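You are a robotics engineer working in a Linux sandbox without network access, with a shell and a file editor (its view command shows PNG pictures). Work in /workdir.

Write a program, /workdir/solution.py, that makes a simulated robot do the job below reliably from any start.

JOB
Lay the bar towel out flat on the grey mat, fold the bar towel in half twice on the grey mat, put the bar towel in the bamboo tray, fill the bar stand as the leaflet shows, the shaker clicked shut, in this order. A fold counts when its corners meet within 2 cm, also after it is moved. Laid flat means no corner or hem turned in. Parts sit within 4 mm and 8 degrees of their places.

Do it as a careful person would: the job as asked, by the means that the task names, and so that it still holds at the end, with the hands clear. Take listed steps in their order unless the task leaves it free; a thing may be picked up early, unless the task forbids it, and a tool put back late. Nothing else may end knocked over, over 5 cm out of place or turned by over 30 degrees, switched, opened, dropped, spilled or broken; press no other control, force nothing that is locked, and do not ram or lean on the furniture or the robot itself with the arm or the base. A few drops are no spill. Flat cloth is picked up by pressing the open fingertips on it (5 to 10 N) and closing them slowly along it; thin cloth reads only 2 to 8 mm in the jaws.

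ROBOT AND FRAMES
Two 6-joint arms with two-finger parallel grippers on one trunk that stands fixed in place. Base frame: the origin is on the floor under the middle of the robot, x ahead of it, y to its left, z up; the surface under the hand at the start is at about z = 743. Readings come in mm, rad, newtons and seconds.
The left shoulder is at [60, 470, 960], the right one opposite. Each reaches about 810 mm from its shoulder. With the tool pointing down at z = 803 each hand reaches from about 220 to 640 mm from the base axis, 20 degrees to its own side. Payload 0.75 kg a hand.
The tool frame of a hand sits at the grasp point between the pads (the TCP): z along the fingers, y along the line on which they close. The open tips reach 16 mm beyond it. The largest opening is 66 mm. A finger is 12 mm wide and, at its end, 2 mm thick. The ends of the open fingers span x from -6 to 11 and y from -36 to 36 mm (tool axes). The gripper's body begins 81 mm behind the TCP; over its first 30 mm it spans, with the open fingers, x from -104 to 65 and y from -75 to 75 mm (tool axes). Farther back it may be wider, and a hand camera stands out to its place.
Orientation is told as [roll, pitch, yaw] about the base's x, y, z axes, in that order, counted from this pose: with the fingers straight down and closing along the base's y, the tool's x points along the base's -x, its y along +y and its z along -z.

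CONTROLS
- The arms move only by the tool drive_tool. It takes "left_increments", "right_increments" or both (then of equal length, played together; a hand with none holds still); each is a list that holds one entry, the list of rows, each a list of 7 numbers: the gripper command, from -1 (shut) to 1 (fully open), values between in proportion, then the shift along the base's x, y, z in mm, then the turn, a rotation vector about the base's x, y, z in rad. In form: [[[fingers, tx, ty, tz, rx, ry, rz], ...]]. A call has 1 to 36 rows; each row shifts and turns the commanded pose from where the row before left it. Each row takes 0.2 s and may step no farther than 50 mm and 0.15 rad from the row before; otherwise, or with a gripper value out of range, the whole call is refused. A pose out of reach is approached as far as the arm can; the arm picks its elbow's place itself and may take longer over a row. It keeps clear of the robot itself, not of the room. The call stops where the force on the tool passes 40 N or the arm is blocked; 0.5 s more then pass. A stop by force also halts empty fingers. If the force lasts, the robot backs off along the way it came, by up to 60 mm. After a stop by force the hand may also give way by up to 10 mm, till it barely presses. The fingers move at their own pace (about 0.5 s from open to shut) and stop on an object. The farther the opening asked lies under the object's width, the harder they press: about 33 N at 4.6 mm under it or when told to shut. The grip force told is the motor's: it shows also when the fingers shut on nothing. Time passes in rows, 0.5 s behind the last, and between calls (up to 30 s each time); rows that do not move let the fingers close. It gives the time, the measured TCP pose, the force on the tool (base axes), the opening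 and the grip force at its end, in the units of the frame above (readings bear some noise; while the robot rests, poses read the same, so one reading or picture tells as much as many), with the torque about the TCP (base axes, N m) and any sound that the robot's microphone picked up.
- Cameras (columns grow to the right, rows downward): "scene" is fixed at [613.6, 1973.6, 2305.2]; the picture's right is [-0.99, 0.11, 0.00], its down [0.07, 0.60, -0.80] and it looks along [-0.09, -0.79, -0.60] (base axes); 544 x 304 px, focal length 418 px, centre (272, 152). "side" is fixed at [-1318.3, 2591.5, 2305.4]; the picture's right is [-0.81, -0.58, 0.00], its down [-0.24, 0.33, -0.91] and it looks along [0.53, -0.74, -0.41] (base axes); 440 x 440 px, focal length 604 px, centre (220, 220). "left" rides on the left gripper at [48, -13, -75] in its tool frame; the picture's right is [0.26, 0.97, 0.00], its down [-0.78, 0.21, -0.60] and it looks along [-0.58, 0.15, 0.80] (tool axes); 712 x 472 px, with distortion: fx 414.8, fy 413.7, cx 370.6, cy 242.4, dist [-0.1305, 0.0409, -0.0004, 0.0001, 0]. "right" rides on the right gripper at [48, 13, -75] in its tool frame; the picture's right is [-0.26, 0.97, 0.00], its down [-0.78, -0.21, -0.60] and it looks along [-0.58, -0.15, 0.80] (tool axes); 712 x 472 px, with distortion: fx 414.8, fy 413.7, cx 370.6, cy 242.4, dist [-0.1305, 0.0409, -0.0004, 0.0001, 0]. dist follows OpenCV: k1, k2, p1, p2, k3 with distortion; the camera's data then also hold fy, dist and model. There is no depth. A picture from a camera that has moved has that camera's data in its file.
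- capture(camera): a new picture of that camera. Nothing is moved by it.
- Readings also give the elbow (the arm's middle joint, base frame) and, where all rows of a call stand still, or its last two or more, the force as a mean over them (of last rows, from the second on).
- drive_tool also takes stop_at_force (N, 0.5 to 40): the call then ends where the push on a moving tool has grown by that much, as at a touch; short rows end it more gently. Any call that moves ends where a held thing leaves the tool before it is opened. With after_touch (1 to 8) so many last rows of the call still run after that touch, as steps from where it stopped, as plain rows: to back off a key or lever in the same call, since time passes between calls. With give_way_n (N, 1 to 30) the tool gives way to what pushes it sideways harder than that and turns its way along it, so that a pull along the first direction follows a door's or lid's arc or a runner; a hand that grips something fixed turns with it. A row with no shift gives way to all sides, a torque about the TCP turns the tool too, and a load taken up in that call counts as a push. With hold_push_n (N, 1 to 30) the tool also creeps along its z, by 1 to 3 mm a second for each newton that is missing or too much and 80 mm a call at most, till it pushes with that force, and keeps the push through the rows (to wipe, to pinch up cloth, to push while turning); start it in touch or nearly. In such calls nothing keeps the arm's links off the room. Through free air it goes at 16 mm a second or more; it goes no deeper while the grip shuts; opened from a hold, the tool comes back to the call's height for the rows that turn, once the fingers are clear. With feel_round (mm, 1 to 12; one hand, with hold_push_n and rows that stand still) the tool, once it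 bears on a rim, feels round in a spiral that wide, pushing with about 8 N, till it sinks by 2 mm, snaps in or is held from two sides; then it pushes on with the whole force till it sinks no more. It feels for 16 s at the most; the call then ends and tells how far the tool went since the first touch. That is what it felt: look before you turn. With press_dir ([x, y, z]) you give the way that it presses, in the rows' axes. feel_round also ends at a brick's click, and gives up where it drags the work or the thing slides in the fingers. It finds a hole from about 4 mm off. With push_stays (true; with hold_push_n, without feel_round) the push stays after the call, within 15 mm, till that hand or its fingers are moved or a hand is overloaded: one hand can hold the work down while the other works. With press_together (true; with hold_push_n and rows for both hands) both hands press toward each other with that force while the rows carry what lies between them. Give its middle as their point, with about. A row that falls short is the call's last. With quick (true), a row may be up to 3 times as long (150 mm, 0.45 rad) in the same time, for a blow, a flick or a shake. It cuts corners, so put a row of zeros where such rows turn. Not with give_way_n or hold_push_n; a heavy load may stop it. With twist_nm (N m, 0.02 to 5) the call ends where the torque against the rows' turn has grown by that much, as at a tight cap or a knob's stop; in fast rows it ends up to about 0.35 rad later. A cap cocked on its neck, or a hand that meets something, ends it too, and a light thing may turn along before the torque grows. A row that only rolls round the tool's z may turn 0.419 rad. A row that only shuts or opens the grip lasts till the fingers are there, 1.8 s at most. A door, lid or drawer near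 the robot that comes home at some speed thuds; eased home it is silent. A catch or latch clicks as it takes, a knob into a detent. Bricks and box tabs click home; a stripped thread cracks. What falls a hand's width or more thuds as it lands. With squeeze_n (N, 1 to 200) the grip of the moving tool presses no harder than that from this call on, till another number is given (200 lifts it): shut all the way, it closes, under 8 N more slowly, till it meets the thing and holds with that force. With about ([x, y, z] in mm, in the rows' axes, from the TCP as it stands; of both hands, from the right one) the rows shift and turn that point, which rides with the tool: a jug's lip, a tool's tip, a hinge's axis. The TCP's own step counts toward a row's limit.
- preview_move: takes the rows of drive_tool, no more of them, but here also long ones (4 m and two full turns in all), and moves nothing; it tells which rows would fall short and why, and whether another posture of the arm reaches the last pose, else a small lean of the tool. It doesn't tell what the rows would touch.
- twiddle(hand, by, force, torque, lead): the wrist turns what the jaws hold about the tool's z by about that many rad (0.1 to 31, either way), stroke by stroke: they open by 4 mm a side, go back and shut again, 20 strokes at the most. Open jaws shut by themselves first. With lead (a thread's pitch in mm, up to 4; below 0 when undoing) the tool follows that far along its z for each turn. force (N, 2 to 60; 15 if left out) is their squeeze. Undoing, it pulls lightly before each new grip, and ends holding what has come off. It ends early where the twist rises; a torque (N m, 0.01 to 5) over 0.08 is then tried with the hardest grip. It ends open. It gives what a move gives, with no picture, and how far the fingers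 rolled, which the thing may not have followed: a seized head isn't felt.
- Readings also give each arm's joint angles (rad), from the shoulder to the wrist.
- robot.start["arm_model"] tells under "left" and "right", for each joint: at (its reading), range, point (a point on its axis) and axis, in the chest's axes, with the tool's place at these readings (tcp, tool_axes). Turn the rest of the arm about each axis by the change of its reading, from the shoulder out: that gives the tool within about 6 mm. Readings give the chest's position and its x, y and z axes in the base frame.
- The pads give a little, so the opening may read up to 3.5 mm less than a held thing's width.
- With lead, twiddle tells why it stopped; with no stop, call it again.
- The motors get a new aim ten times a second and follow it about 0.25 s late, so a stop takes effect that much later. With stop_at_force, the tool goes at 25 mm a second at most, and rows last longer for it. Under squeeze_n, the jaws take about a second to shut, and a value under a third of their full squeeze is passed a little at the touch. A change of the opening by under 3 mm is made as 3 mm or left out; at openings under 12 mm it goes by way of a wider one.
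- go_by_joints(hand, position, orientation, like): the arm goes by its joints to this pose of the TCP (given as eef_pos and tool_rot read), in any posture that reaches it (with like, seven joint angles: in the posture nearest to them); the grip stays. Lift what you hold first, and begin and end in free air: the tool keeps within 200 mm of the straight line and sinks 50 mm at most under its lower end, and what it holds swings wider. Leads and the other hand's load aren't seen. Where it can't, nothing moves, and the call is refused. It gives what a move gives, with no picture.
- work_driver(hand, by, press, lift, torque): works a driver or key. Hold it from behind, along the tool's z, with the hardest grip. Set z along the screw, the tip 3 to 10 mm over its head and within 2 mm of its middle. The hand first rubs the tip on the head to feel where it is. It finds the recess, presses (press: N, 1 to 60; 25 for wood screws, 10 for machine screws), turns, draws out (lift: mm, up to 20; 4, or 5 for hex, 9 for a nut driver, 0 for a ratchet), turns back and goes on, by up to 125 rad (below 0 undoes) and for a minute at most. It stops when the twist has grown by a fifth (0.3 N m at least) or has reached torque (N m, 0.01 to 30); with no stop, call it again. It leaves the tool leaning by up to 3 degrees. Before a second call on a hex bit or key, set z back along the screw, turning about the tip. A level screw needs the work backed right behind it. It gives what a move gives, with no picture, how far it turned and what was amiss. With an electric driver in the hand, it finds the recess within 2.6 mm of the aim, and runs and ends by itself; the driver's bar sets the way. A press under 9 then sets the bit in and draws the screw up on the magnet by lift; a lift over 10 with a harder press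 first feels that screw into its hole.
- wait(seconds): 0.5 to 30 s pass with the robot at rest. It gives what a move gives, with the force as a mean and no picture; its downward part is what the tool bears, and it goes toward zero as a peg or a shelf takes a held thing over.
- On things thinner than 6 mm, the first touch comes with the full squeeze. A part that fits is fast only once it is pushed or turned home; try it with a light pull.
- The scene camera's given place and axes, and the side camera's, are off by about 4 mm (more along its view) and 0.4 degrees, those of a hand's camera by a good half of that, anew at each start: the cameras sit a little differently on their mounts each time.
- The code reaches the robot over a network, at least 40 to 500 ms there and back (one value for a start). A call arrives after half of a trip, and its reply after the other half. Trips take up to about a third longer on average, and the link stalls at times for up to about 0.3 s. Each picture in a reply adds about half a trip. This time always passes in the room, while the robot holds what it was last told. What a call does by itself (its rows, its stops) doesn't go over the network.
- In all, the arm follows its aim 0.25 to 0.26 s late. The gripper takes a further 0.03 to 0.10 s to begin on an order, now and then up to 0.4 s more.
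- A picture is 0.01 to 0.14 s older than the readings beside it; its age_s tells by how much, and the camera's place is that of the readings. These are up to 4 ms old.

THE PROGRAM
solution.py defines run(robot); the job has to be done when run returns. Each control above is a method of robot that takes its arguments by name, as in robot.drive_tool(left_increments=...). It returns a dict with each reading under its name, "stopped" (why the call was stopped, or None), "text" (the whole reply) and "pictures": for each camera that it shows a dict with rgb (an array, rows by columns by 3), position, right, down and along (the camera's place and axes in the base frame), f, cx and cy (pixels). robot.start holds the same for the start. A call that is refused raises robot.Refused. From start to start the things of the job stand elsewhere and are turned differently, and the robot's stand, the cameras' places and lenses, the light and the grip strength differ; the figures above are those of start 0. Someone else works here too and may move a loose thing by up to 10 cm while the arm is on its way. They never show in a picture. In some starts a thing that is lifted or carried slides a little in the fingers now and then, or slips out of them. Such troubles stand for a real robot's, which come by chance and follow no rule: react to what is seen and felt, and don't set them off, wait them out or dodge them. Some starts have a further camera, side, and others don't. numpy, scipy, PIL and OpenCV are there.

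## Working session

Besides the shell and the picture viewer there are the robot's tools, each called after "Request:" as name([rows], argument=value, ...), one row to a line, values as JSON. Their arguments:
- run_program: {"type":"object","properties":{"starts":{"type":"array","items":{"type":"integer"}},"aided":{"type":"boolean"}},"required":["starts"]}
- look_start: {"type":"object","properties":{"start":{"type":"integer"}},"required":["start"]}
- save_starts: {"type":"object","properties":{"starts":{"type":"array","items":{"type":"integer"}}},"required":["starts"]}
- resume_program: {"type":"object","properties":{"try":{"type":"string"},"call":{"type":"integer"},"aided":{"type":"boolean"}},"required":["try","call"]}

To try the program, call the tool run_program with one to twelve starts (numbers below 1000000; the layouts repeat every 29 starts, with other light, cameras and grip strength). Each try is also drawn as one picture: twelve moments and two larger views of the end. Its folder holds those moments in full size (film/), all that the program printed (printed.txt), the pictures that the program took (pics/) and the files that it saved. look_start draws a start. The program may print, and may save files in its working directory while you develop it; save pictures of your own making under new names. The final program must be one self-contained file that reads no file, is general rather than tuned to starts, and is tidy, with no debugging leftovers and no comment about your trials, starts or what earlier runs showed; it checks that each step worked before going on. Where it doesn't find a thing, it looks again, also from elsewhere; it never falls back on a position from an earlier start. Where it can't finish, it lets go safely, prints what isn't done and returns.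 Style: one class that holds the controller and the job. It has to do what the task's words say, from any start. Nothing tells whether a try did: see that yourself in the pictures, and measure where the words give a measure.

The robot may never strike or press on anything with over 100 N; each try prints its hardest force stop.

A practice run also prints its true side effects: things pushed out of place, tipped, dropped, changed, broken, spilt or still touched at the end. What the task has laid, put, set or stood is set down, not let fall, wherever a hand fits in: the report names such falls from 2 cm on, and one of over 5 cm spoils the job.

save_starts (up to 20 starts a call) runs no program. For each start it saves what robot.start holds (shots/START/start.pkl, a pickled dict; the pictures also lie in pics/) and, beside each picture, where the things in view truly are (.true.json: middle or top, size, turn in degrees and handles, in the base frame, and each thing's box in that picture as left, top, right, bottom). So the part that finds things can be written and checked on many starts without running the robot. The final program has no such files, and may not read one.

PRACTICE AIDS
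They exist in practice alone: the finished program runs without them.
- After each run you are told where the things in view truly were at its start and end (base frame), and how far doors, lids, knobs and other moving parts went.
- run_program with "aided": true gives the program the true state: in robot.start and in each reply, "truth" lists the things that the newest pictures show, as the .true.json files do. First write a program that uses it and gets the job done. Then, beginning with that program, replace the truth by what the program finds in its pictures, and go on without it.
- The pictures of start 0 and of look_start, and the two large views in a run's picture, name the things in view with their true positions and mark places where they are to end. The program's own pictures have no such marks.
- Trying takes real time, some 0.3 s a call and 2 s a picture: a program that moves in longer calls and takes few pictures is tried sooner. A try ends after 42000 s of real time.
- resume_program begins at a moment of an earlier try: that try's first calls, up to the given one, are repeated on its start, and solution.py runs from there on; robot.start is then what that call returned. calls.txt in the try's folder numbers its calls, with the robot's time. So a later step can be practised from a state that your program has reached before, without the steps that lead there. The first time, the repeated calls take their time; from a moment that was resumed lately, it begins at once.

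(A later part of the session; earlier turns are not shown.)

```bash
cd /workdir && for d in runs/018_start*; do echo "=== $d"; tail -n 22 $d/out.txt | cut -c1-220; done
```

```text
=== runs/018_start0
[96] MARK laid t 197.8
[96] again left 1 {'point': array([576.4, 121.4, 744. ]), 'inward': array([-0.7, -0.7,  0. ]), 'score': np.float64(0.5005244565657595)}
[96] again right 1 {'point': array([ 561.8, -188.5,  744. ]), 'inward': array([-0.3,  0.9,  0. ]), 'score': np.float64(-0.33229437331734557)}
[101] pinch {'left': 2.4, 'right': 2.8}
[103] taut left [-0.9  1.3  4.1] [ 2.8 -5.7 -0. ] [ 0.7  2.3 -2.5] 284.49 2.4 2.8
[105] n run
    try: main(b)
         ~~~~^^^
  File "solution.py", line 12, in main
    b.lay_again(views,a); views,m,a=sv('flat')
    ~~~~~~~~~~~^^^^^^^^^
  File "/workdir/dev/job.py", line 865, in lay_again
    self.shift(HANDS, 60 * UP)
    ~~~~~~~~~~^^^^^^^^^^^^^^^^
  File "/workdir/dev/job.py", line 408, in shift
    return self.glide({hand: [(pose[0] + offset, pose[1])] for hand, pose in poses.items()}, **options)
           ~~~~~~~~~~^^^^^^^^^^^^^^^^^^^^^^^^^^^^^^^^^^^^^^^^^^^^^^^^^^^^^^^^^^^^^^^^^^^^^^^^^^^^^^^^^^
  File "/workdir/dev/job.py", line 381, in glide
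    raise Trouble(f"the {hand} hand cannot reach {np.round(pose[0])}")
job.Trouble: the left hand cannot reach [563. 106. 792.]

[105] MARK end t 230.1
=== runs/018_start15
[95] MARK laid t 150.3
[95] again left 1 {'point': array([271.5,  70.6, 744. ]), 'inward': array([ 1. , -0.2,  0. ]), 'score': np.float64(-0.6289502770583778)}
[95] again right 1 {'point': array([ 294.6, -234.2,  744. ]), 'inward': array([0.7, 0.7, 0. ]), 'score': np.float64(-0.4761248867658032)}
[100] pinch {'left': 0.0, 'right': 0.0}
[100] Traceback (most recent call last):
  File "/workdir/dev/ex.py", line 5, in run
    try: main(b)
         ~~~~^^^
  File "solution.py", line 12, in main
    b.lay_again(views,a); views,m,a=sv('flat')
    ~~~~~~~~~~~^^^^^^^^^
  File "/workdir/dev/job.py", line 860, in lay_again
    self.pinch(goals, PLEAT)
    ~~~~~~~~~~^^^^^^^^^^^^^^
  File "/workdir/dev/job.py", line 730, in pinch
    self.check_hold(goals)
    ~~~~~~~~~~~~~~~^^^^^^^
  File "/workdir/dev/job.py", line 714, in check_hold
    raise Trouble(f"the towel is not in the {hand} hand")
job.Trouble: the towel is not in the left hand

[100] MARK end t 183.5
=== runs/018_start2
[108] MARK flat t 202.4
[108] again left 1 {'point': array([561.2, 174.9, 744. ]), 'inward': array([-0.5, -0.8,  0. ]), 'score': np.float64(-0.5721009365434964)}
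[108] again right 1 {'point': array([ 561.8, -158. ,  744. ]), 'inward': array([-0.5,  0.8,  0. ]), 'score': np.float64(0.25812164863619474)}
[113] pinch {'left': 1.9, 'right': 2.4}
[115] taut left [-0.8  2.   5.4] [ 1.6 -1.8 -0.7] [ 0.3 -0.1 -3.3] 285.93 1.9 2.4
[117] n run
    try: main(b)
         ~~~~^^^
  File "solution.py", line 12, in main
    b.lay_again(views,a); views,m,a=sv('flat')
    ~~~~~~~~~~~^^^^^^^^^
  File "/workdir/dev/job.py", line 865, in lay_again
    self.shift(HANDS, 60 * UP)
    ~~~~~~~~~~^^^^^^^^^^^^^^^^
  File "/workdir/dev/job.py", line 408, in shift
    return self.glide({hand: [(pose[0] + offset, pose[1])] for hand, pose in poses.items()}, **options)
           ~~~~~~~~~~^^^^^^^^^^^^^^^^^^^^^^^^^^^^^^^^^^^^^^^^^^^^^^^^^^^^^^^^^^^^^^^^^^^^^^^^^^^^^^^^^^
  File "/workdir/dev/job.py", line 381, in glide
    raise Trouble(f"the {hand} hand cannot reach {np.round(pose[0])}")
job.Trouble: the left hand cannot reach [560. 148. 792.]

[117] MARK end t 232.2
=== runs/018_start4
[108] again right -1 {'point': array([ 273. , -136.1,  744. ]), 'inward': array([1. , 0.1, 0. ]), 'score': np.float64(-0.2485849586875281)}
[113] pinch {'left': 3.4, 'right': 2.5}
[115] taut left [ 2.3  4.9 -2.7] [-1.  -0.4 -0. ] [-7.8 -2.6 -4. ] 287.57 3.4 2.5
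[121]    TRUE [[288, 175, 744], [518, 169, 744], [530, -153, 747], [317, -143, 744]] 0.71 774.0 
[121] RECT [22.7 -7.5  1. ] 0.02 [227.5 329.8] 0.66
[121] MARK flat t 224.0
[126] pinch {'left': 0.0, 'right': 0.0}
[126] (m,a); views,m,a=sv('f1')
    ~~~~~~~~~~~~~~~~~^^^^^
  File "/workdir/dev/job.py", line 872, in fold_lengthwise
    self.pinch({hand: self.touch_pose(hand, middle + SIDE[hand] * half * axes[:, 1], bearing(-SIDE[hand] * axes[:, 1]))
    ~~~~~~~~~~^^^^^^^^^^^^^^^^^^^^^^^^^^^^^^^^^^^^^^^^^^^^^^^^^^^^^^^^^^^^^^^^^^^^^^^^^^^^^^^^^^^^^^^^^^^^^^^^^^^^^^^^^
                for hand in HANDS}, PLEAT)
                ^^^^^^^^^^^^^^^^^^^^^^^^^^
  File "/workdir/dev/job.py", line 730, in pinch
    self.check_hold(goals)
    ~~~~~~~~~~~~~~~^^^^^^^
  File "/workdir/dev/job.py", line 714, in check_hold
    raise Trouble(f"the towel is not in the {hand} hand")
job.Trouble: the towel is not in the left hand

[126] MARK end t 234.3
=== runs/018_start7
[95] MARK laid t 145.8
[95] again left 1 {'point': array([487.7, 125.6, 744. ]), 'inward': array([ 0.6, -0.8,  0. ]), 'score': np.float64(-0.8262923450463485)}
[95] again right 1 {'point': array([ 291.8, -161.1,  744. ]), 'inward': array([1., 0., 0.]), 'score': np.float64(-0.16846627360763444)}
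[101] pinch {'left': 0.0, 'right': 0.0}
[101] Traceback (most recent call last):
  File "/workdir/dev/ex.py", line 5, in run
    try: main(b)
         ~~~~^^^
  File "solution.py", line 12, in main
    b.lay_again(views,a); views,m,a=sv('flat')
    ~~~~~~~~~~~^^^^^^^^^
  File "/workdir/dev/job.py", line 860, in lay_again
    self.pinch(goals, PLEAT)
    ~~~~~~~~~~^^^^^^^^^^^^^^
  File "/workdir/dev/job.py", line 730, in pinch
    self.check_hold(goals)
    ~~~~~~~~~~~~~~~^^^^^^^
  File "/workdir/dev/job.py", line 714, in check_hold
    raise Trouble(f"the towel is not in the {hand} hand")
job.Trouble: the towel is not in the left hand

[101] MARK end t 156.7
=== runs/018_start9
[96] MARK laid t 171.5
[96] again left 1 {'point': array([343. , 107.8, 744. ]), 'inward': array([ 1. , -0.3,  0. ]), 'score': np.float64(-0.7691404904639294)}
[96] again right 1 {'point': array([ 569.8, -196.8,  744. ]), 'inward': array([-0.7,  0.7,  0. ]), 'score': np.float64(0.7261963341936385)}
[101] pinch {'left': 0.0, 'right': 2.9}
[101] Traceback (most recent call last):
  File "/workdir/dev/ex.py", line 5, in run
    try: main(b)
         ~~~~^^^
  File "solution.py", line 12, in main
    b.lay_again(views,a); views,m,a=sv('flat')
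    ~~~~~~~~~~~^^^^^^^^^
  File "/workdir/dev/job.py", line 860, in lay_again
    self.pinch(goals, PLEAT)
    ~~~~~~~~~~^^^^^^^^^^^^^^
  File "/workdir/dev/job.py", line 730, in pinch
    self.check_hold(goals)
    ~~~~~~~~~~~~~~~^^^^^^^
  File "/workdir/dev/job.py", line 714, in check_hold
    raise Trouble(f"the towel is not in the {hand} hand")
job.Trouble: the towel is not in the left hand

[101] MARK end t 187.9
```

```bash
cd /workdir && wc -l src/*.py dev/rig.py dev/ex.py && cat src/00_head.py src/05_funcs.py src/10_arm.py
```

```text
   40 src/00_head.py
  156 src/05_funcs.py
  220 src/10_arm.py
  179 src/20_calib.py
   85 src/30_cloth_vision.py
  214 src/40_towel.py
    4 src/90_main.py
   46 dev/rig.py
   41 dev/ex.py
  985 total
"""Fold the bar towel into its tray, then fill the bar stand as the leaflet shows.

Lengths are in mm and angles in rad. A pose is a pair (position, rotation matrix) in the base frame.
"""
import cv2
import numpy as np
from scipy import ndimage
from scipy.optimize import least_squares
from scipy.spatial.transform import Rotation

HANDS = ("left", "right")
SIDE = {"left": 1, "right": -1}
OTHER = {"left": "right", "right": "left"}
UP = np.array([0.0, 0.0, 1.0])
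FINGERS_DOWN = np.diag([-1.0, 1.0, -1.0])

JOINTS = [0, 1, 3, 4, 5, 6]
JOINT_PLAY = np.array([2.5, 14.5, 5.5, 2.0, 4.5, 2.5]) * 1e-3
JOINT_SAG = np.array([0.0, 4.0, 4.0, 0.0, 0.0, 0.0]) * 1e-3
# Expected size of an arm's errors: joint zeros, bending per N m of its own weight, shift of its foot.
ARM_ERROR = np.r_[np.radians([1, 1, 1, 3, 3, 3]), np.radians([0.01, 0.1, 0.2, 0.3, 0.6, 0.3]), 6, 3, 2]

FULL_OPENING = 66.0
TIP = np.array([3.5, 0.0, 15.7])
# Straight edges of a finger in the tool frame; y counts outward from the pad.
FINGER_EDGES = np.array([[[7.0, 0.0, 15.65], [0.0, 0.0, 15.69]],
                         [[-2.91, 0.32, 12.0], [-12.57, 2.97, -15.0]],
                         [[8.78, 3.97, 12.0], [13.31, 13.18, -10.0]]])

TABLE_Z = 740.0
MAT_Z = 743.0
MAT_HALF = np.array([170.0, 220.0])
CLOTH_Z = MAT_Z + 1
CHART_ORIGIN = np.array([160.0, -720.0, 0.0])
CHART_SIZE = (720, 1400)

TOWEL_HALF = np.array([140.0, 190.0])
PINCH_DEPTH = 32.0
CLOTH_GAP = 0.25
PLEAT = 52.0


class Trouble(Exception):
    """A step of the job cannot be carried out."""


def norm(v):
    return np.linalg.norm(v, axis=-1)


def unit(v):
    v = np.asarray(v, float)
    return v / np.maximum(np.linalg.norm(v, axis=-1, keepdims=True), 1e-12)


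def turn(vector):
    return Rotation.from_rotvec(vector).as_matrix()


def turn_vector(matrix):
    return Rotation.from_matrix(matrix).as_rotvec()


def wrap(angle):
    return (angle + np.pi) % (2 * np.pi) - np.pi


def bearing(v):
    return np.arctan2(v[1], v[0])


def compass(angle):
    return np.stack([np.cos(angle), np.sin(angle), np.zeros_like(angle)], axis=-1)


def at_height(point, z):
    return np.array([point[0], point[1], z], float)


def attitude(heading, lean=0.0, spin=0.0):
    """Tool rotation with the fingers swung by lean from straight down toward heading, then spun about them."""
    return turn(heading * UP) @ turn([0.0, -lean, 0.0]) @ FINGERS_DOWN @ turn(-spin * UP)


def sample(image, pixels):
    """Interpolated values of a one-channel image at (column, row) places of any shape."""
    return ndimage.map_coordinates(image, [pixels[..., 1], pixels[..., 0]], order=1, mode="nearest")


def soften(residuals, scale):
    """Residuals under a Cauchy loss, so that outliers weigh little in a least-squares fit."""
    return np.sign(residuals) * scale * np.sqrt(np.log1p((residuals / scale) ** 2))


def lens_rays(view, pixels):
    """Rays through pixels, in the camera's axes."""
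    pixels = np.asarray(pixels, float).reshape(-1, 1, 2)
    if not len(pixels):
        return np.zeros((0, 3))
    matrix = np.array([[view["f"], 0, view["cx"]], [0, view["fy"], view["cy"]], [0, 0, 1]])
    flat = cv2.undistortPointsIter(pixels, matrix, np.asarray(view["dist"]), None, None, (3, 20, 1e-6))
    return np.c_[flat.reshape(-1, 2), np.ones(len(pixels))]


def rays(view, pixels):
    return unit(lens_rays(view, pixels) @ view["axes"].T)


def on_level(view, pixels, z):
    """Where the rays through pixels meet the level plane at height z."""
    ray = rays(view, pixels)
    return view["eye"] + ray * ((z - view["eye"][2]) / np.minimum(ray[:, 2], -1e-3))[:, None]


def project(view, points):
    """Pixels of points; those behind the camera or far beside its view land well outside the picture."""
    local = (np.asarray(points, float) - view["eye"]) @ view["axes"]
    flat = np.clip(local[..., :2] / np.maximum(local[..., 2:], 1e-3), -3, 3)
    x, y = flat[..., 0], flat[..., 1]
    k1, k2, p1, p2, k3 = view["dist"]
    r2 = x * x + y * y
    radial = 1 + r2 * (k1 + r2 * (k2 + r2 * k3))
    u = x * radial + 2 * p1 * x * y + p2 * (r2 + 2 * x * x)
    v = y * radial + p1 * (r2 + 2 * y * y) + 2 * p2 * x * y
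    return np.stack([view["f"] * u + view["cx"], view["fy"] * v + view["cy"]], axis=-1)


def in_picture(view, pixels, margin=4):
    size = np.array(view["rgb"].shape[1::-1])
    return ((pixels >= margin) & (pixels < size - margin)).all(axis=-1)


def meet(origins, directions):
    """The point nearest to several rays, and its largest distance from them."""
    across = np.eye(3) - np.einsum("ni,nj->nij", directions, directions)
    point = np.linalg.lstsq(across.sum(0), np.einsum("nij,nj->i", across, origins), rcond=None)[0]
    return point, norm(np.einsum("nij,nj->ni", across, point - np.asarray(origins))).max()


def disc(radius):
    return cv2.getStructuringElement(cv2.MORPH_ELLIPSE, (2 * radius + 1, 2 * radius + 1))


def grow(mask, radius):
    """Dilate a mask, or erode it for a negative radius."""
    change = cv2.dilate if radius > 0 else cv2.erode
    return change(mask.astype(np.uint8), disc(abs(radius))) > 0


def magenta(rgb):
    """How far a colour lies from green: high for the towel, near zero for greys, low for wood, lowest for gold."""
    image = np.log(cv2.GaussianBlur(rgb.astype(np.float32), (0, 0), 0.8) + 15)
    return image[..., 0] + image[..., 2] - 2 * image[..., 1]


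def chart(view, image, z):
    """A picture redrawn on the level plane at height z, indexed by x and y in mm from CHART_ORIGIN."""
    x, y = np.mgrid[:CHART_SIZE[0] // 4, :CHART_SIZE[1] // 4] * 4 + 1.5
    pixels = project(view, np.dstack([x, y, np.full(x.shape, z)]) + CHART_ORIGIN).astype(np.float32)
    return cv2.remap(image.astype(np.float32), cv2.resize(pixels, CHART_SIZE[::-1]), None, cv2.INTER_LINEAR)


def on_chart(image, points):
    return sample(image.astype(np.float32, copy=False), (np.asarray(points) - CHART_ORIGIN)[..., 1::-1])


def chart_points(cells, z):
    return np.c_[cells, np.full(len(cells), z)] + CHART_ORIGIN


def largest_patch(mask):
    labels, count = ndimage.label(mask)
    return labels == 1 + np.bincount(labels.ravel())[1:].argmax() if count else mask


def fit_line(points):
    """Middle and direction (from the first point toward the last) of a line through points, and their scatter."""
    middle = points.mean(0)
    _, spread, axes = np.linalg.svd(points - middle, full_matrices=False)
    return middle, axes[0] * np.sign(axes[0] @ (points[-1] - points[0]) + 1e-9), spread[1] / np.sqrt(len(points))


def outline(mask, z):
    """Points 1 mm apart, anticlockwise around a patch of the chart."""
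    contour = max(cv2.findContours(mask.astype(np.uint8), cv2.RETR_EXTERNAL, cv2.CHAIN_APPROX_NONE)[0], key=len)
    cells = ndimage.gaussian_filter1d(contour[:, 0, ::-1].astype(float), 1.5, axis=0, mode="wrap")
    length = np.r_[0, np.cumsum(norm(np.diff(cells, axis=0)))]
    return chart_points(np.column_stack([np.interp(np.arange(length[-1]), length, column) for column in cells.T]), z)


def rectangle(points):
    """Middle, axes (nearest to the base's) and size of a patch that is about rectangular."""
    angle = np.radians(cv2.minAreaRect(points[:, :2].astype(np.float32))[2])
    axes = turn(wrap(4 * angle) / 4 * UP)
    low, high = np.percentile(points @ axes, [2, 98], axis=0)
    return axes @ (low + high) / 2, axes, (high - low)[:2] / 0.96


class Bartender:
    """Controls the two arms and does the job."""

    def __init__(self, robot):
        self.robot = robot
        self.now = robot.start
        self.arm = {hand: self.read_arm(robot.start, hand) for hand in HANDS}
        self.error = {hand: np.zeros(len(ARM_ERROR)) for hand in HANDS}
        self.slack = {hand: np.zeros(6) for hand in HANDS}
        self.opening = {hand: FULL_OPENING for hand in HANDS}
        self.mount = {hand: self.read_mount(robot.start, hand) for hand in HANDS}
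        self.finger_shadow = {}
        self.mat = None
        self.mat_yaw = 0.0
        self.dice = np.random.default_rng(0)
        #INIT

    # ------------------------------------------------------------------ kinematics

    @staticmethod
    def read_arm(start, hand):
        model = start["arm_model"][hand]
        chest = np.array(start["chest position"])
        return {"at": np.array(model["at"])[JOINTS], "range": np.array(model["range"])[JOINTS],
                "points": np.array(model["point"])[JOINTS] + chest, "axes": unit(np.array(model["axis"])[JOINTS]),
                "tcp": np.array(model["tcp"]) + chest,
                "tool": Rotation.from_matrix(np.array(model["tool_axes"]).T).as_matrix()}

    @staticmethod
    def read_pose(reply, hand):
        rotation = Rotation.from_euler("xyz", reply[hand + "_tool_rot"]).as_matrix() @ FINGERS_DOWN
        return np.array(reply[hand + "_eef_pos"], float), rotation

    def read_mount(self, start, hand):
        picture = start["pictures"][hand]
        position, rotation = self.read_pose(start, hand)
        axes = Rotation.from_matrix(np.c_[picture["right"], picture["down"], picture["along"]]).as_matrix()
        return rotation.T @ (picture["position"] - position), rotation.T @ axes

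    def chain(self, hand, joints):
        """The arm as its motors tell it: TCP, tool rotation, and a point and the axis of each joint."""
        arm = self.arm[hand]
        steps = turn(arm["axes"] * (joints - arm["at"])[:, None])
        rotation, shift = np.eye(3), np.zeros(3)
        points, axes = np.empty((6, 3)), np.empty((6, 3))
        for i, step in enumerate(steps):
            points[i] = rotation @ arm["points"][i] + shift
            axes[i] = rotation @ arm["axes"][i]
            rotation = rotation @ step
            shift = points[i] - rotation @ arm["points"][i]
        return rotation @ arm["tcp"] + shift, rotation @ arm["tool"], points, axes

    def weight_torque(self, hand, joints):
        _, rotation, points, axes = self.chain(hand, joints)
        centres = np.array([points[1:3].mean(0), points[[2, 4]].mean(0), points[4] + rotation @ [10, 0, 80]])
        borne = np.array([0.8, 0.7, 0.8]) * (np.arange(6)[:, None] <= [1, 2, 5])
        lever = borne @ centres - borne.sum(1)[:, None] * points
        return 9.81e-3 * (lever[:, 0] * axes[:, 1] - lever[:, 1] * axes[:, 0])

    def invert(self, hand, pose, joints):
        """Refine joint angles at which the chain nearly takes a pose."""
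        for _ in range(2):
            position, rotation, points, axes = self.chain(hand, joints)
            miss = np.r_[(pose[0] - position) / 300, turn_vector(pose[1] @ rotation.T)]
            jacobian = np.c_[np.cross(axes, position - points) / 300, axes]
            joints = joints + np.linalg.solve(jacobian @ jacobian.T + 2e-3 * np.eye(6), jacobian @ miss)
        return joints

    def joints(self, hand):
        return self.invert(hand, self.read_pose(self.now, hand), np.array(self.now[hand + "_joint angles"])[JOINTS])

    def true_pose(self, hand, joints, error=None, torque=None):
        error = self.error[hand] if error is None else error
        torque = self.weight_torque(hand, joints) if torque is None else torque
        position, rotation, _, _ = self.chain(hand, joints + error[:6] + error[6:12] * torque)
        return position + error[12:], rotation

    def pose(self, hand):
        return self.true_pose(hand, self.joints(hand))

    def tip(self, hand):
        position, rotation = self.pose(hand)
        return position + rotation @ TIP

    def shoulder(self, hand):
        return self.arm[hand]["points"][1]

    def outward(self, hand, point):
        """Heading from a hand's shoulder to a point."""
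        return bearing(np.asarray(point)[:2] - self.shoulder(hand)[:2])

    def posture(self, hand, pose, near=None):
        """Closed-form joint angles with the elbow up, and the forearm rolled least or nearest to given angles."""
        arm = self.arm[hand]
        shoulder, elbow, wrist = arm["points"][[1, 2, 4]]
        upper, lower = norm(elbow - shoulder), norm(wrist - elbow)

        def arm_angles(span):
            length = norm(span)
            lift = np.arccos((upper ** 2 + length ** 2 - lower ** 2) / (2 * upper * length))
            bend = np.arccos((length ** 2 - upper ** 2 - lower ** 2) / (2 * upper * lower))
            return np.array([arm["axes"][0, 2] * bearing(span), np.arccos(span[2] / length) - lift, bend])

        span = pose[0] - norm(arm["tcp"] - wrist) * pose[1][:, 2] - shoulder
        if not 130 < norm(span) < upper + lower - 7:
            return None
        joints = np.r_[arm["at"][:3] + arm_angles(span) - arm_angles(wrist - shoulder), 0, 0, 0]
        _, rotation, _, axes = self.chain(hand, joints)
        frame = np.c_[axes[3], axes[4], np.cross(axes[3], axes[4])]
        m = frame.T @ pose[1] @ rotation.T @ frame
        roll, pitch, spin = np.arctan2(m[1, 0], -m[2, 0]), np.arccos(min(m[0, 0], 1)), np.arctan2(m[0, 1], m[0, 2])
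        if abs(wrap(roll - (0 if near is None else near[3]))) > np.pi / 2:
            roll, pitch, spin = wrap(roll + np.pi), -pitch, wrap(spin + np.pi)
        joints[3:] = roll, pitch, spin * np.sign(axes[3] @ axes[5])
        return joints

    def reach(self, hand, pose, near=None):
        """Joint readings at which the hand truly takes a pose, or None if it cannot with ease."""
        error = self.error[hand]
        joints = self.posture(hand, (pose[0] - error[12:], pose[1]), near)
        low, high = (self.arm[hand]["range"] + [0.1, -0.1]).T
        if joints is None or (joints < low).any() or (joints > high).any():
            return None
        exact = self.invert(hand, (pose[0] - error[12:], pose[1]), joints)
        return exact - error[:6] - error[6:12] * self.weight_torque(hand, exact)

    # ------------------------------------------------------------------ motion

    def gap(self, hand):
        return self.now[hand + "_finger_gap"]

    def force(self, hand):
        return np.array(self.now.get(hand + "_mean force", self.now[hand + "_contact_force"]))

    def drive(self, steps, openings=None, **options):
        """Send rows of (shift, turn) for one or both hands. Tells why they were stopped, if they were."""
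        rows = {}
        for hand, step in steps.items():
            wanted = np.broadcast_to((openings or {}).get(hand, self.opening[hand]), len(step))
            rows[hand] = np.c_[np.clip(wanted / FULL_OPENING * 2 - 1, -1, 1), step]
            self.opening[hand] = float(wanted[-1])
        for first in range(0, max(map(len, rows.values())), 36):
            batch = {hand + "_increments": [row[first:first + 36].tolist()] for hand, row in rows.items()}
            self.now = self.robot.drive_tool(**batch, **options)
            if self.now["stopped"]:
                break
        return self.now["stopped"]

    def aim_of(self, hand, joints):
        """The commanded pose that holds the joints there, against their friction and the arm's weight."""
        return self.chain(hand, joints + self.slack[hand] - JOINT_SAG * self.weight_torque(hand, joints))[:2]

    def follow(self, tracks, **options):
        """Lead the joints through equally long lists of angles, taking up their play on the way."""
        steps = {}
        for hand, track in tracks.items():
            last = self.joints(hand)
            aims = [self.aim_of(hand, last)]
            for joints in track:
                taken_up = np.clip((joints - last) / 0.0015, -1, 1) * 2 * JOINT_PLAY
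                self.slack[hand] = np.clip(self.slack[hand] + taken_up, -JOINT_PLAY, JOINT_PLAY)
                aims.append(self.aim_of(hand, joints))
                last = joints
            steps[hand] = np.array([np.r_[b[0] - a[0], turn_vector(b[1] @ a[1].T)] for a, b in zip(aims, aims[1:])])
        room = 3 if options.get("quick") else 1
        sizes = [np.maximum(norm(step[:, :3]) / 49, norm(step[:, 3:]) / 0.147) for step in steps.values()]
        pieces = (np.max(sizes, axis=0) / room).astype(int) + 1
        return self.drive({hand: np.repeat(step / pieces[:, None], pieces, axis=0) for hand, step in steps.items()},
                          **options)

    def glide(self, paths, step=35.0, **options):
        """Move hands in straight lines through equally long lists of poses, by about step each row."""
        last = {hand: self.pose(hand) for hand in paths}
        tracks = {hand: [self.joints(hand)] for hand in paths}
        for poses in zip(*paths.values()):
            legs = {hand: (pose[0] - last[hand][0], turn_vector(pose[1] @ last[hand][1].T))
                    for hand, pose in zip(paths, poses)}
            count = int(max(max(norm(shift) / step, norm(spin) / max(0.13, step / 330)) for shift, spin in legs.values())) + 1
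            for hand, (shift, spin) in legs.items():
                for part in np.arange(1, count + 1) / count:
                    pose = last[hand][0] + part * shift, turn(part * spin) @ last[hand][1]
                    joints = self.reach(hand, pose, tracks[hand][-1])
                    if joints is None:
                        raise Trouble(f"the {hand} hand cannot reach {np.round(pose[0])}")
                    tracks[hand].append(joints)
            last = dict(zip(paths, poses))
        return self.follow({hand: track[1:] for hand, track in tracks.items()}, **options)

    def swing(self, goals, **options):
        """Move hands through free air by evenly turning their joints."""
        ends, count = {}, 1
        for hand, pose in goals.items():
            ends[hand] = self.reach(hand, pose)
            if ends[hand] is None:
                raise Trouble(f"the {hand} hand cannot reach {np.round(pose[0])}")
            count = max(count, int(np.abs(ends[hand] - self.joints(hand)).max() / 0.14) + 1,
                        int(norm(pose[0] - self.pose(hand)[0]) / 40) + 1)
        return self.follow({hand: np.linspace(self.joints(hand), end, count + 1)[1:] for hand, end in ends.items()},
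                           **options)

    def settle(self, goals, within=1.5, tries=3):
        """Correct what the soft joints left undone."""
        for _ in range(tries):
            off = {hand: [pose] for hand, pose in goals.items() if norm(self.pose(hand)[0] - pose[0]) > within}
            if not off:
                return
            self.glide(off)

    def shift(self, hands, offset, **options):
        poses = {hand: self.pose(hand) for hand in hands}
        return self.glide({hand: [(pose[0] + offset, pose[1])] for hand, pose in poses.items()}, **options)

    def set_fingers(self, hands, opening, rows=1, **options):
        ramps = {hand: np.linspace(self.gap(hand), opening, rows + 1)[1:] for hand in hands}
        return self.drive({hand: np.zeros((rows, 6)) for hand in hands}, ramps, **options)

    def pause(self, seconds):
        self.now = self.robot.wait(seconds=seconds)
```

```bash
cd /workdir && cat src/20_calib.py src/30_cloth_vision.py
```

```text
    # ------------------------------------------------------------------ cameras and calibration

    def look(self, hand):
        """A picture from a hand's camera, with the camera's corrected place."""
        view = dict(self.robot.capture(camera=hand)["pictures"][hand])
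        view.update(hand=hand, joints=self.joints(hand), gap=self.gap(hand))
        view["torque"] = self.weight_torque(hand, view["joints"])
        return self.place_view(view)

    def place_view(self, view, error=None):
        position, rotation = view["tool"] = self.true_pose(view["hand"], view["joints"], error, view["torque"])
        eye, axes = self.mount[view["hand"]]
        view.update(eye=position + rotation @ eye, axes=rotation @ axes)
        return view

    def viewing_pose(self, hand, target, rotation, distance, row=-0.15):
        """The pose in which a camera has the target before it; row shifts the target down the picture."""
        eye, axes = self.mount[hand]
        return target - rotation @ (eye + axes @ unit([0.0, row, 1.0]) * distance), rotation

    @staticmethod
    def crests(strength, normals, where):
        """Sub-pixel places and normals of the pixels at which strength peaks across its normal."""
        rows, columns = np.nonzero(where)
        pixels, normal, middle = np.c_[columns, rows].astype(float), normals[where], strength[where]
        before, after = sample(strength, pixels - normal), sample(strength, pixels + normal)
        peak = (middle > before) & (middle >= after)
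        pixels += normal * (0.5 * (before - after) / (before + after - 2 * middle - 1e-6))[:, None]
        return pixels[peak], normal[peak]

    def mat_marks(self, view):
        """Pixels and normals of the mat's border (normal toward the wood) and of its white cross."""
        image = cv2.GaussianBlur(view["rgb"].astype(np.float32), (0, 0), 1.2)
        light = image.mean(2)
        orange = image[..., 0] - image[..., 2]
        warmth = orange / (3 * light + 15)
        grey = ((warmth < 0.075) & (light > 90) & (image[..., 1] > 0.93 * light)).astype(np.float32)

        slope = np.dstack([cv2.Sobel(orange, -1, 1, 0), cv2.Sobel(orange, -1, 0, 1)]) / 8
        border, out = self.crests(norm(slope), unit(slope), norm(slope) > 5)
        keep = ((sample(grey, border - 4 * out) > 0.9) & (sample(grey, border - 9 * out) > 0.9)
                & (sample(warmth, border + 4 * out) > 0.1) & (sample(light, border + 4 * out) > 65))
        border, out = border[keep], out[keep]

        xx, yy, xy = (cv2.Sobel(light, -1, *order) / 4 for order in ((2, 0), (0, 2), (1, 1)))
        ridge = np.hypot((xx - yy) / 2, xy) - (xx + yy) / 2
        cross, over = self.crests(ridge, compass(0.5 * np.arctan2(-2 * xy, yy - xx))[..., :2], (ridge > 1) & (grey > 0))
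        keep = np.ones(len(cross), bool)
        for step in (7, 11):
            beside = np.array([cross - step * over, cross + step * over])
            shade = sample(light, beside)
            keep &= (sample(light, cross) > shade.max(0) + 5) & (np.ptp(shade, axis=0) < 10)
            keep &= sample(grey, beside).min(0) > 0.9
        pixels, normals = np.r_[border, cross[keep]], np.r_[out, over[keep]]
        inside = np.flatnonzero(in_picture(view, pixels, 7))[::5]
        return pixels[inside], normals[inside], inside < len(border)

    def mat_lines(self, view):
        """For each mark: its ray, the mat axis across its line, the line's offset, and its place on the table."""
        if "marks" not in view:
            view["marks"] = self.mat_marks(view)
        pixels, normals, is_border = view["marks"]
        places = on_level(view, pixels, MAT_Z)
        along = unit(on_level(view, pixels + normals[:, ::-1] * [-1, 1], MAT_Z) - places)
        across = np.cross(UP, along) @ turn(self.mat_yaw * UP)
        axis = np.abs(across).argmax(1)
        facing = across[np.arange(len(axis)), axis]
        keep = (np.abs(facing) > 0.95) & (rays(view, pixels)[:, 2] < -0.2)
        offset = is_border * np.sign(facing) * MAT_HALF[axis]
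        return lens_rays(view, pixels)[keep], axis[keep], offset[keep], places[keep]

    def find_mat(self, views):
        """A rough middle of the mat: the place that most marks agree on."""
        _, axis, offset, places = map(np.concatenate, zip(*map(self.mat_lines, views)))
        middle = []
        for i, span in enumerate(((300, 560), (-200, 200))):
            votes = (places[:, i] - offset)[axis == i]
            choices = np.arange(*span, 5.0)
            support = np.exp(-((votes - choices[:, None]) / 25) ** 2).sum(1)
            if support.max() < 30:
                return None
            middle.append(choices[support.argmax()])
        return at_height(middle, MAT_Z)

    def fit_mount(self, hand, views):
        """Find how a camera sits on its hand from the outline of the open fingers."""
        bright = np.percentile([view["rgb"].max(2) for view in views], 70, axis=0).astype(np.float32)
        self.finger_shadow[hand] = grow(bright < 0.6 * np.percentile(bright, 80), 3)
        bright = cv2.GaussianBlur(bright, (0, 0), 1)
        half = views[0]["gap"] / 2
        edges = np.concatenate([(FINGER_EDGES + [0, half, 0]) * [1, side, 1] for side in (-1, 1)])
        cores = np.repeat([[3, -half, 8], [3, half, 8]], len(FINGER_EDGES), axis=0)
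        points = np.linspace(edges[:, 0], edges[:, 1], 12, axis=1)
        eye, axes = self.mount[hand]

        def camera(change):
            return dict(views[0], eye=eye + 3.0 * change[:3], axes=turn(0.004 * change[3:]) @ axes)

        change = np.zeros(6)
        for width, scale in ((40, 10.0), (20, 3.0), (5, 1.0)):
            pixels = project(camera(change), points)
            out = unit(pixels[:, -1] - pixels[:, 0])[:, ::-1] * [-1, 1]
            out *= np.sign(((pixels[:, 0] - project(camera(change), cores)) * out).sum(1))[:, None]
            steps = np.arange(-width, width, 0.25)
            profile = sample(bright, pixels[:, :, None] + steps[:, None] * out[:, None, None])
            found = pixels + steps[(profile[..., 6:] - profile[..., :-6]).argmax(2) + 3][..., None] * out[:, None]
            change = least_squares(lambda c: np.r_[soften(
                ((project(camera(c), points) - found) * out[:, None]).sum(2).ravel(), scale), c], change).x
        self.mount[hand] = camera(change)["eye"], camera(change)["axes"]

    def fit_arms(self, views):
        """Find the arms' errors and the mat's place from pictures of the mat. Tells the share of marks that fit."""
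        size = len(ARM_ERROR)

        def adopt(values):
            self.error = {hand: values[i * size:(i + 1) * size] * ARM_ERROR for i, hand in enumerate(HANDS)}
            self.mat, self.mat_yaw = at_height(values[-3:-1] * 100, MAT_Z), values[-1] * 0.05
            for view in views:
                self.place_view(view)

        def misses(values):
            adopt(values)
            frame, result = turn(self.mat_yaw * UP), []
            for view, (ray, axis, offset) in zip(views, marks):
                eye, ray = (view["eye"] - self.mat) @ frame, ray @ view["axes"].T @ frame
                aside = offset - eye[axis]
                result.append(view["f"] * (ray[np.arange(len(axis)), axis] * eye[2] + ray[:, 2] * aside)
                              / np.hypot(aside, eye[2]))
            return np.concatenate(result)

        values = np.r_[self.error["left"] / ARM_ERROR, self.error["right"] / ARM_ERROR, self.mat[:2] / 100,
                       self.mat_yaw / 0.05]
        for gate, scale in ((70, 15.0), (20, 3.0), (6, 1.5)):
            marks = []
            for view in views:
                ray, axis, offset, places = self.mat_lines(view)
                local = ((places - self.mat) @ turn(self.mat_yaw * UP))[:, :2]
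                near = (np.abs(local[np.arange(len(axis)), axis] - offset) < gate) & (np.abs(local) < MAT_HALF + gate).all(1)
                marks.append((ray[near], axis[near], offset[near]))
            values = least_squares(lambda v: np.r_[0.15 * soften(misses(v), scale), v[:-3], v[-1]], values,
                                   max_nfev=12).x
        fits = np.abs(misses(values)) < 2
        return fits.sum() / max(len(fits), 50 * len(views))

    def resting_pose(self, hand):
        return np.array([330.0, SIDE[hand] * 330.0, 1010.0]), attitude(-SIDE[hand] * 0.7, 0.1)

    def calibrate(self):
        """Look at the mat from many sides to learn where the hands truly are."""
        for y, lean in ((170, -0.1), (260, 0.2), (130, -0.3)):
            self.swing({hand: (np.array([340.0, SIDE[hand] * y, 1010.0]), attitude(-SIDE[hand] * 0.9, lean))
                        for hand in HANDS})
            self.mat = self.find_mat([self.look(hand) for hand in HANDS])
            if self.mat is not None:
                break
        else:
            raise Trouble("the grey mat is not to be seen")
        # Hand places from the mat's middle (ahead, outward, up), the view's heading beside it, and the lean.
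        stations = ((-140, 250, 200, 0.0, 0.0), (-130, 430, 220, 0.0, 0.1), (0, 400, 200, 0.1, 0.0),
                    (110, 400, 220, 0.0, 0.0), (100, 270, 200, -0.2, 0.0), (0, 270, 290, 0.2, -0.2),
                    (20, 130, 200, -0.6, 0.0), (-40, 150, 190, 0.0, 0.5), (-120, 100, 260, 0.4, -0.1),
                    (-150, 20, 170, 0.3, 0.1), (-60, 50, 90, 0.0, 0.3), (-110, 150, 260, -0.2, 0.4))
        views = []
        for rise in (0, 30):
            for hand in HANDS:
                self.swing({OTHER[hand]: self.resting_pose(OTHER[hand])})
                for x, y, z, aside, lean in stations:
                    position = self.mat + [x, SIDE[hand] * y, z + rise]
                    heading = bearing(self.mat - position) + SIDE[hand] * aside
                    poses = [(position, attitude(heading, lean + more)) for more in (0, 0.2, 0.4)]
                    poses = [pose for pose in poses if self.reach(hand, pose) is not None]
                    if poses:
                        self.swing({hand: poses[0]})
                        views.append(self.look(hand))
                self.fit_mount(hand, [view for view in views if view["hand"] == hand])
            if self.fit_arms(views) > 0.7:
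                return
        raise Trouble("the arms could not be calibrated on the mat")

    # ------------------------------------------------------------------ seeing the towel

    def look_at(self, hand, target, heading, distance=450.0):
        """A picture of a place, as steeply from above as the arm allows, between its open fingers."""
        for lean in np.arange(-0.1, 0.95, 0.1):
            pose = self.viewing_pose(hand, target, attitude(heading, lean), distance)
            if self.reach(hand, pose) is not None:
                break
        self.opening[hand] = FULL_OPENING
        self.swing({hand: pose})
        return self.look(hand)

    def see_towel(self, view):
        """Add to a view what it shows of the towel on the table: its patch of the chart and its outline's corners."""
        seen = view["seen"] = chart(view, ~self.finger_shadow[view["hand"]], CLOTH_Z) > 0.99
        view["tint"] = np.minimum(chart(view, magenta(view["rgb"]), CLOTH_Z), 0.5)
        least = np.interp(chart(view, view["rgb"][..., 1], CLOTH_Z), [140, 210], [0.33, 0.2])
        purple = grow(grow((view["tint"] > least) & seen, -1), 1)
        towel = view["towel"] = ndimage.binary_fill_holes(largest_patch(grow(grow(purple, 9), -9)))
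        view.update(middle=None, corners=[])
        if towel.sum() > 1500:
            view["middle"] = chart_points(np.argwhere(towel), CLOTH_Z).mean(0)
            view["outline"] = outline(towel, CLOTH_Z)
            view["free"] = on_chart(grow(seen, -4), view["outline"]) > 0.5
            view["corners"] = list(self.outline_corners(view))
        return view

    @staticmethod
    def outline_corners(view):
        """The towel's own corners, lying flat, score over 0.45: square, straight, with a stripe along one side."""
        points = view["outline"]
        ahead, behind = np.roll(points, -22, 0) - points, np.roll(points, 22, 0) - points
        angles = (bearing(behind.T) - bearing(ahead.T)) % (2 * np.pi)
        sharpest = (angles < 2.4) & (angles == ndimage.minimum_filter1d(angles, 31, mode="wrap"))
        for i in np.flatnonzero(sharpest & ndimage.minimum_filter1d(view["free"], 41, mode="wrap")):
            lines = [fit_line(points[(i + way * np.arange(5, 35)) % len(points)]) for way in (1, -1)]
            middles, sides, scatter = map(np.array, zip(*lines))
            point = meet(middles, sides)[0]
            point = point if norm(point - points[i]) < 6 else points[i]
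            steps = np.arange(4.0, 45.0)[:, None]
            patch = on_chart(view["tint"], point + steps[:, None] * sides[0] + steps * sides[1])
            striped = max(patch.mean(0).var(), patch.mean(1).var()) / (patch.var() + 1e-3)
            yield {"point": point, "inward": turn(angles[i] / 2 * UP) @ unit(ahead[i]),
                   "score": striped - abs(sides[0] @ sides[1]) - scatter.max() / 4}

    @staticmethod
    def stripe_direction(view, around, radius):
        """The way that the towel's stripes mostly run near a point."""
        cells = np.argwhere(grow(view["towel"], -5))
        cells = tuple(cells[norm(chart_points(cells, around[2]) - around) < radius].T)
        slope = [ndimage.gaussian_filter(view["tint"], 2, order)[cells] for order in ((1, 0), (0, 1))]
        return compass(np.angle(((slope[0] + 1j * slope[1]) ** 2).sum()) / 2 + np.pi / 2)

    def find_towel(self):
        """A view that has the towel in its middle, wherever on the table it lies."""
        for hand, (x, y), heading in (("right", (160, -360), 0.1), ("right", (0, -60), 1.3), ("left", (0, 60), -1.3),
                                      ("right", (-40, -400), -0.3), ("right", (220, -100), 0.7),
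                                      ("right", (200, -560), -0.3), ("left", (0, 300), 0.0)):
            view = self.see_towel(self.look_at(hand, self.mat + [x, y, 0], heading))
            if view["middle"] is not None:
                if view["middle"][1] < self.mat[1] - 250:
                    heading = self.outward(hand, view["middle"])
                view = self.see_towel(self.look_at(hand, view["middle"], heading))
            if view["middle"] is not None:
                return view
        raise Trouble("the towel is not to be seen")

    def survey_mat(self):
        """Look at the mat from both sides. Tells the views and the points that the towel covers in both."""
        goals = {}
        for hand in HANDS:
            for back in range(0, 160, 8):
                goals[hand] = self.mat + [-75, SIDE[hand] * (320 + back), 370 - back / 3], attitude(-SIDE[hand] * np.pi / 2)
                if self.reach(hand, goals[hand]) is not None:
                    break
        self.opening = dict.fromkeys(HANDS, FULL_OPENING)
        self.swing(goals)
        views = {hand: self.see_towel(self.look(hand)) for hand in HANDS}
        left, right = views.values()
        covered = (left["towel"] | ~left["seen"]) & (right["towel"] | ~right["seen"]) & (left["towel"] | right["towel"])
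        self.tw()  #DBG
        if covered.sum() < 3000:
            raise Trouble("the towel is not on the mat")
        return views, chart_points(np.argwhere(covered), CLOTH_Z)
```

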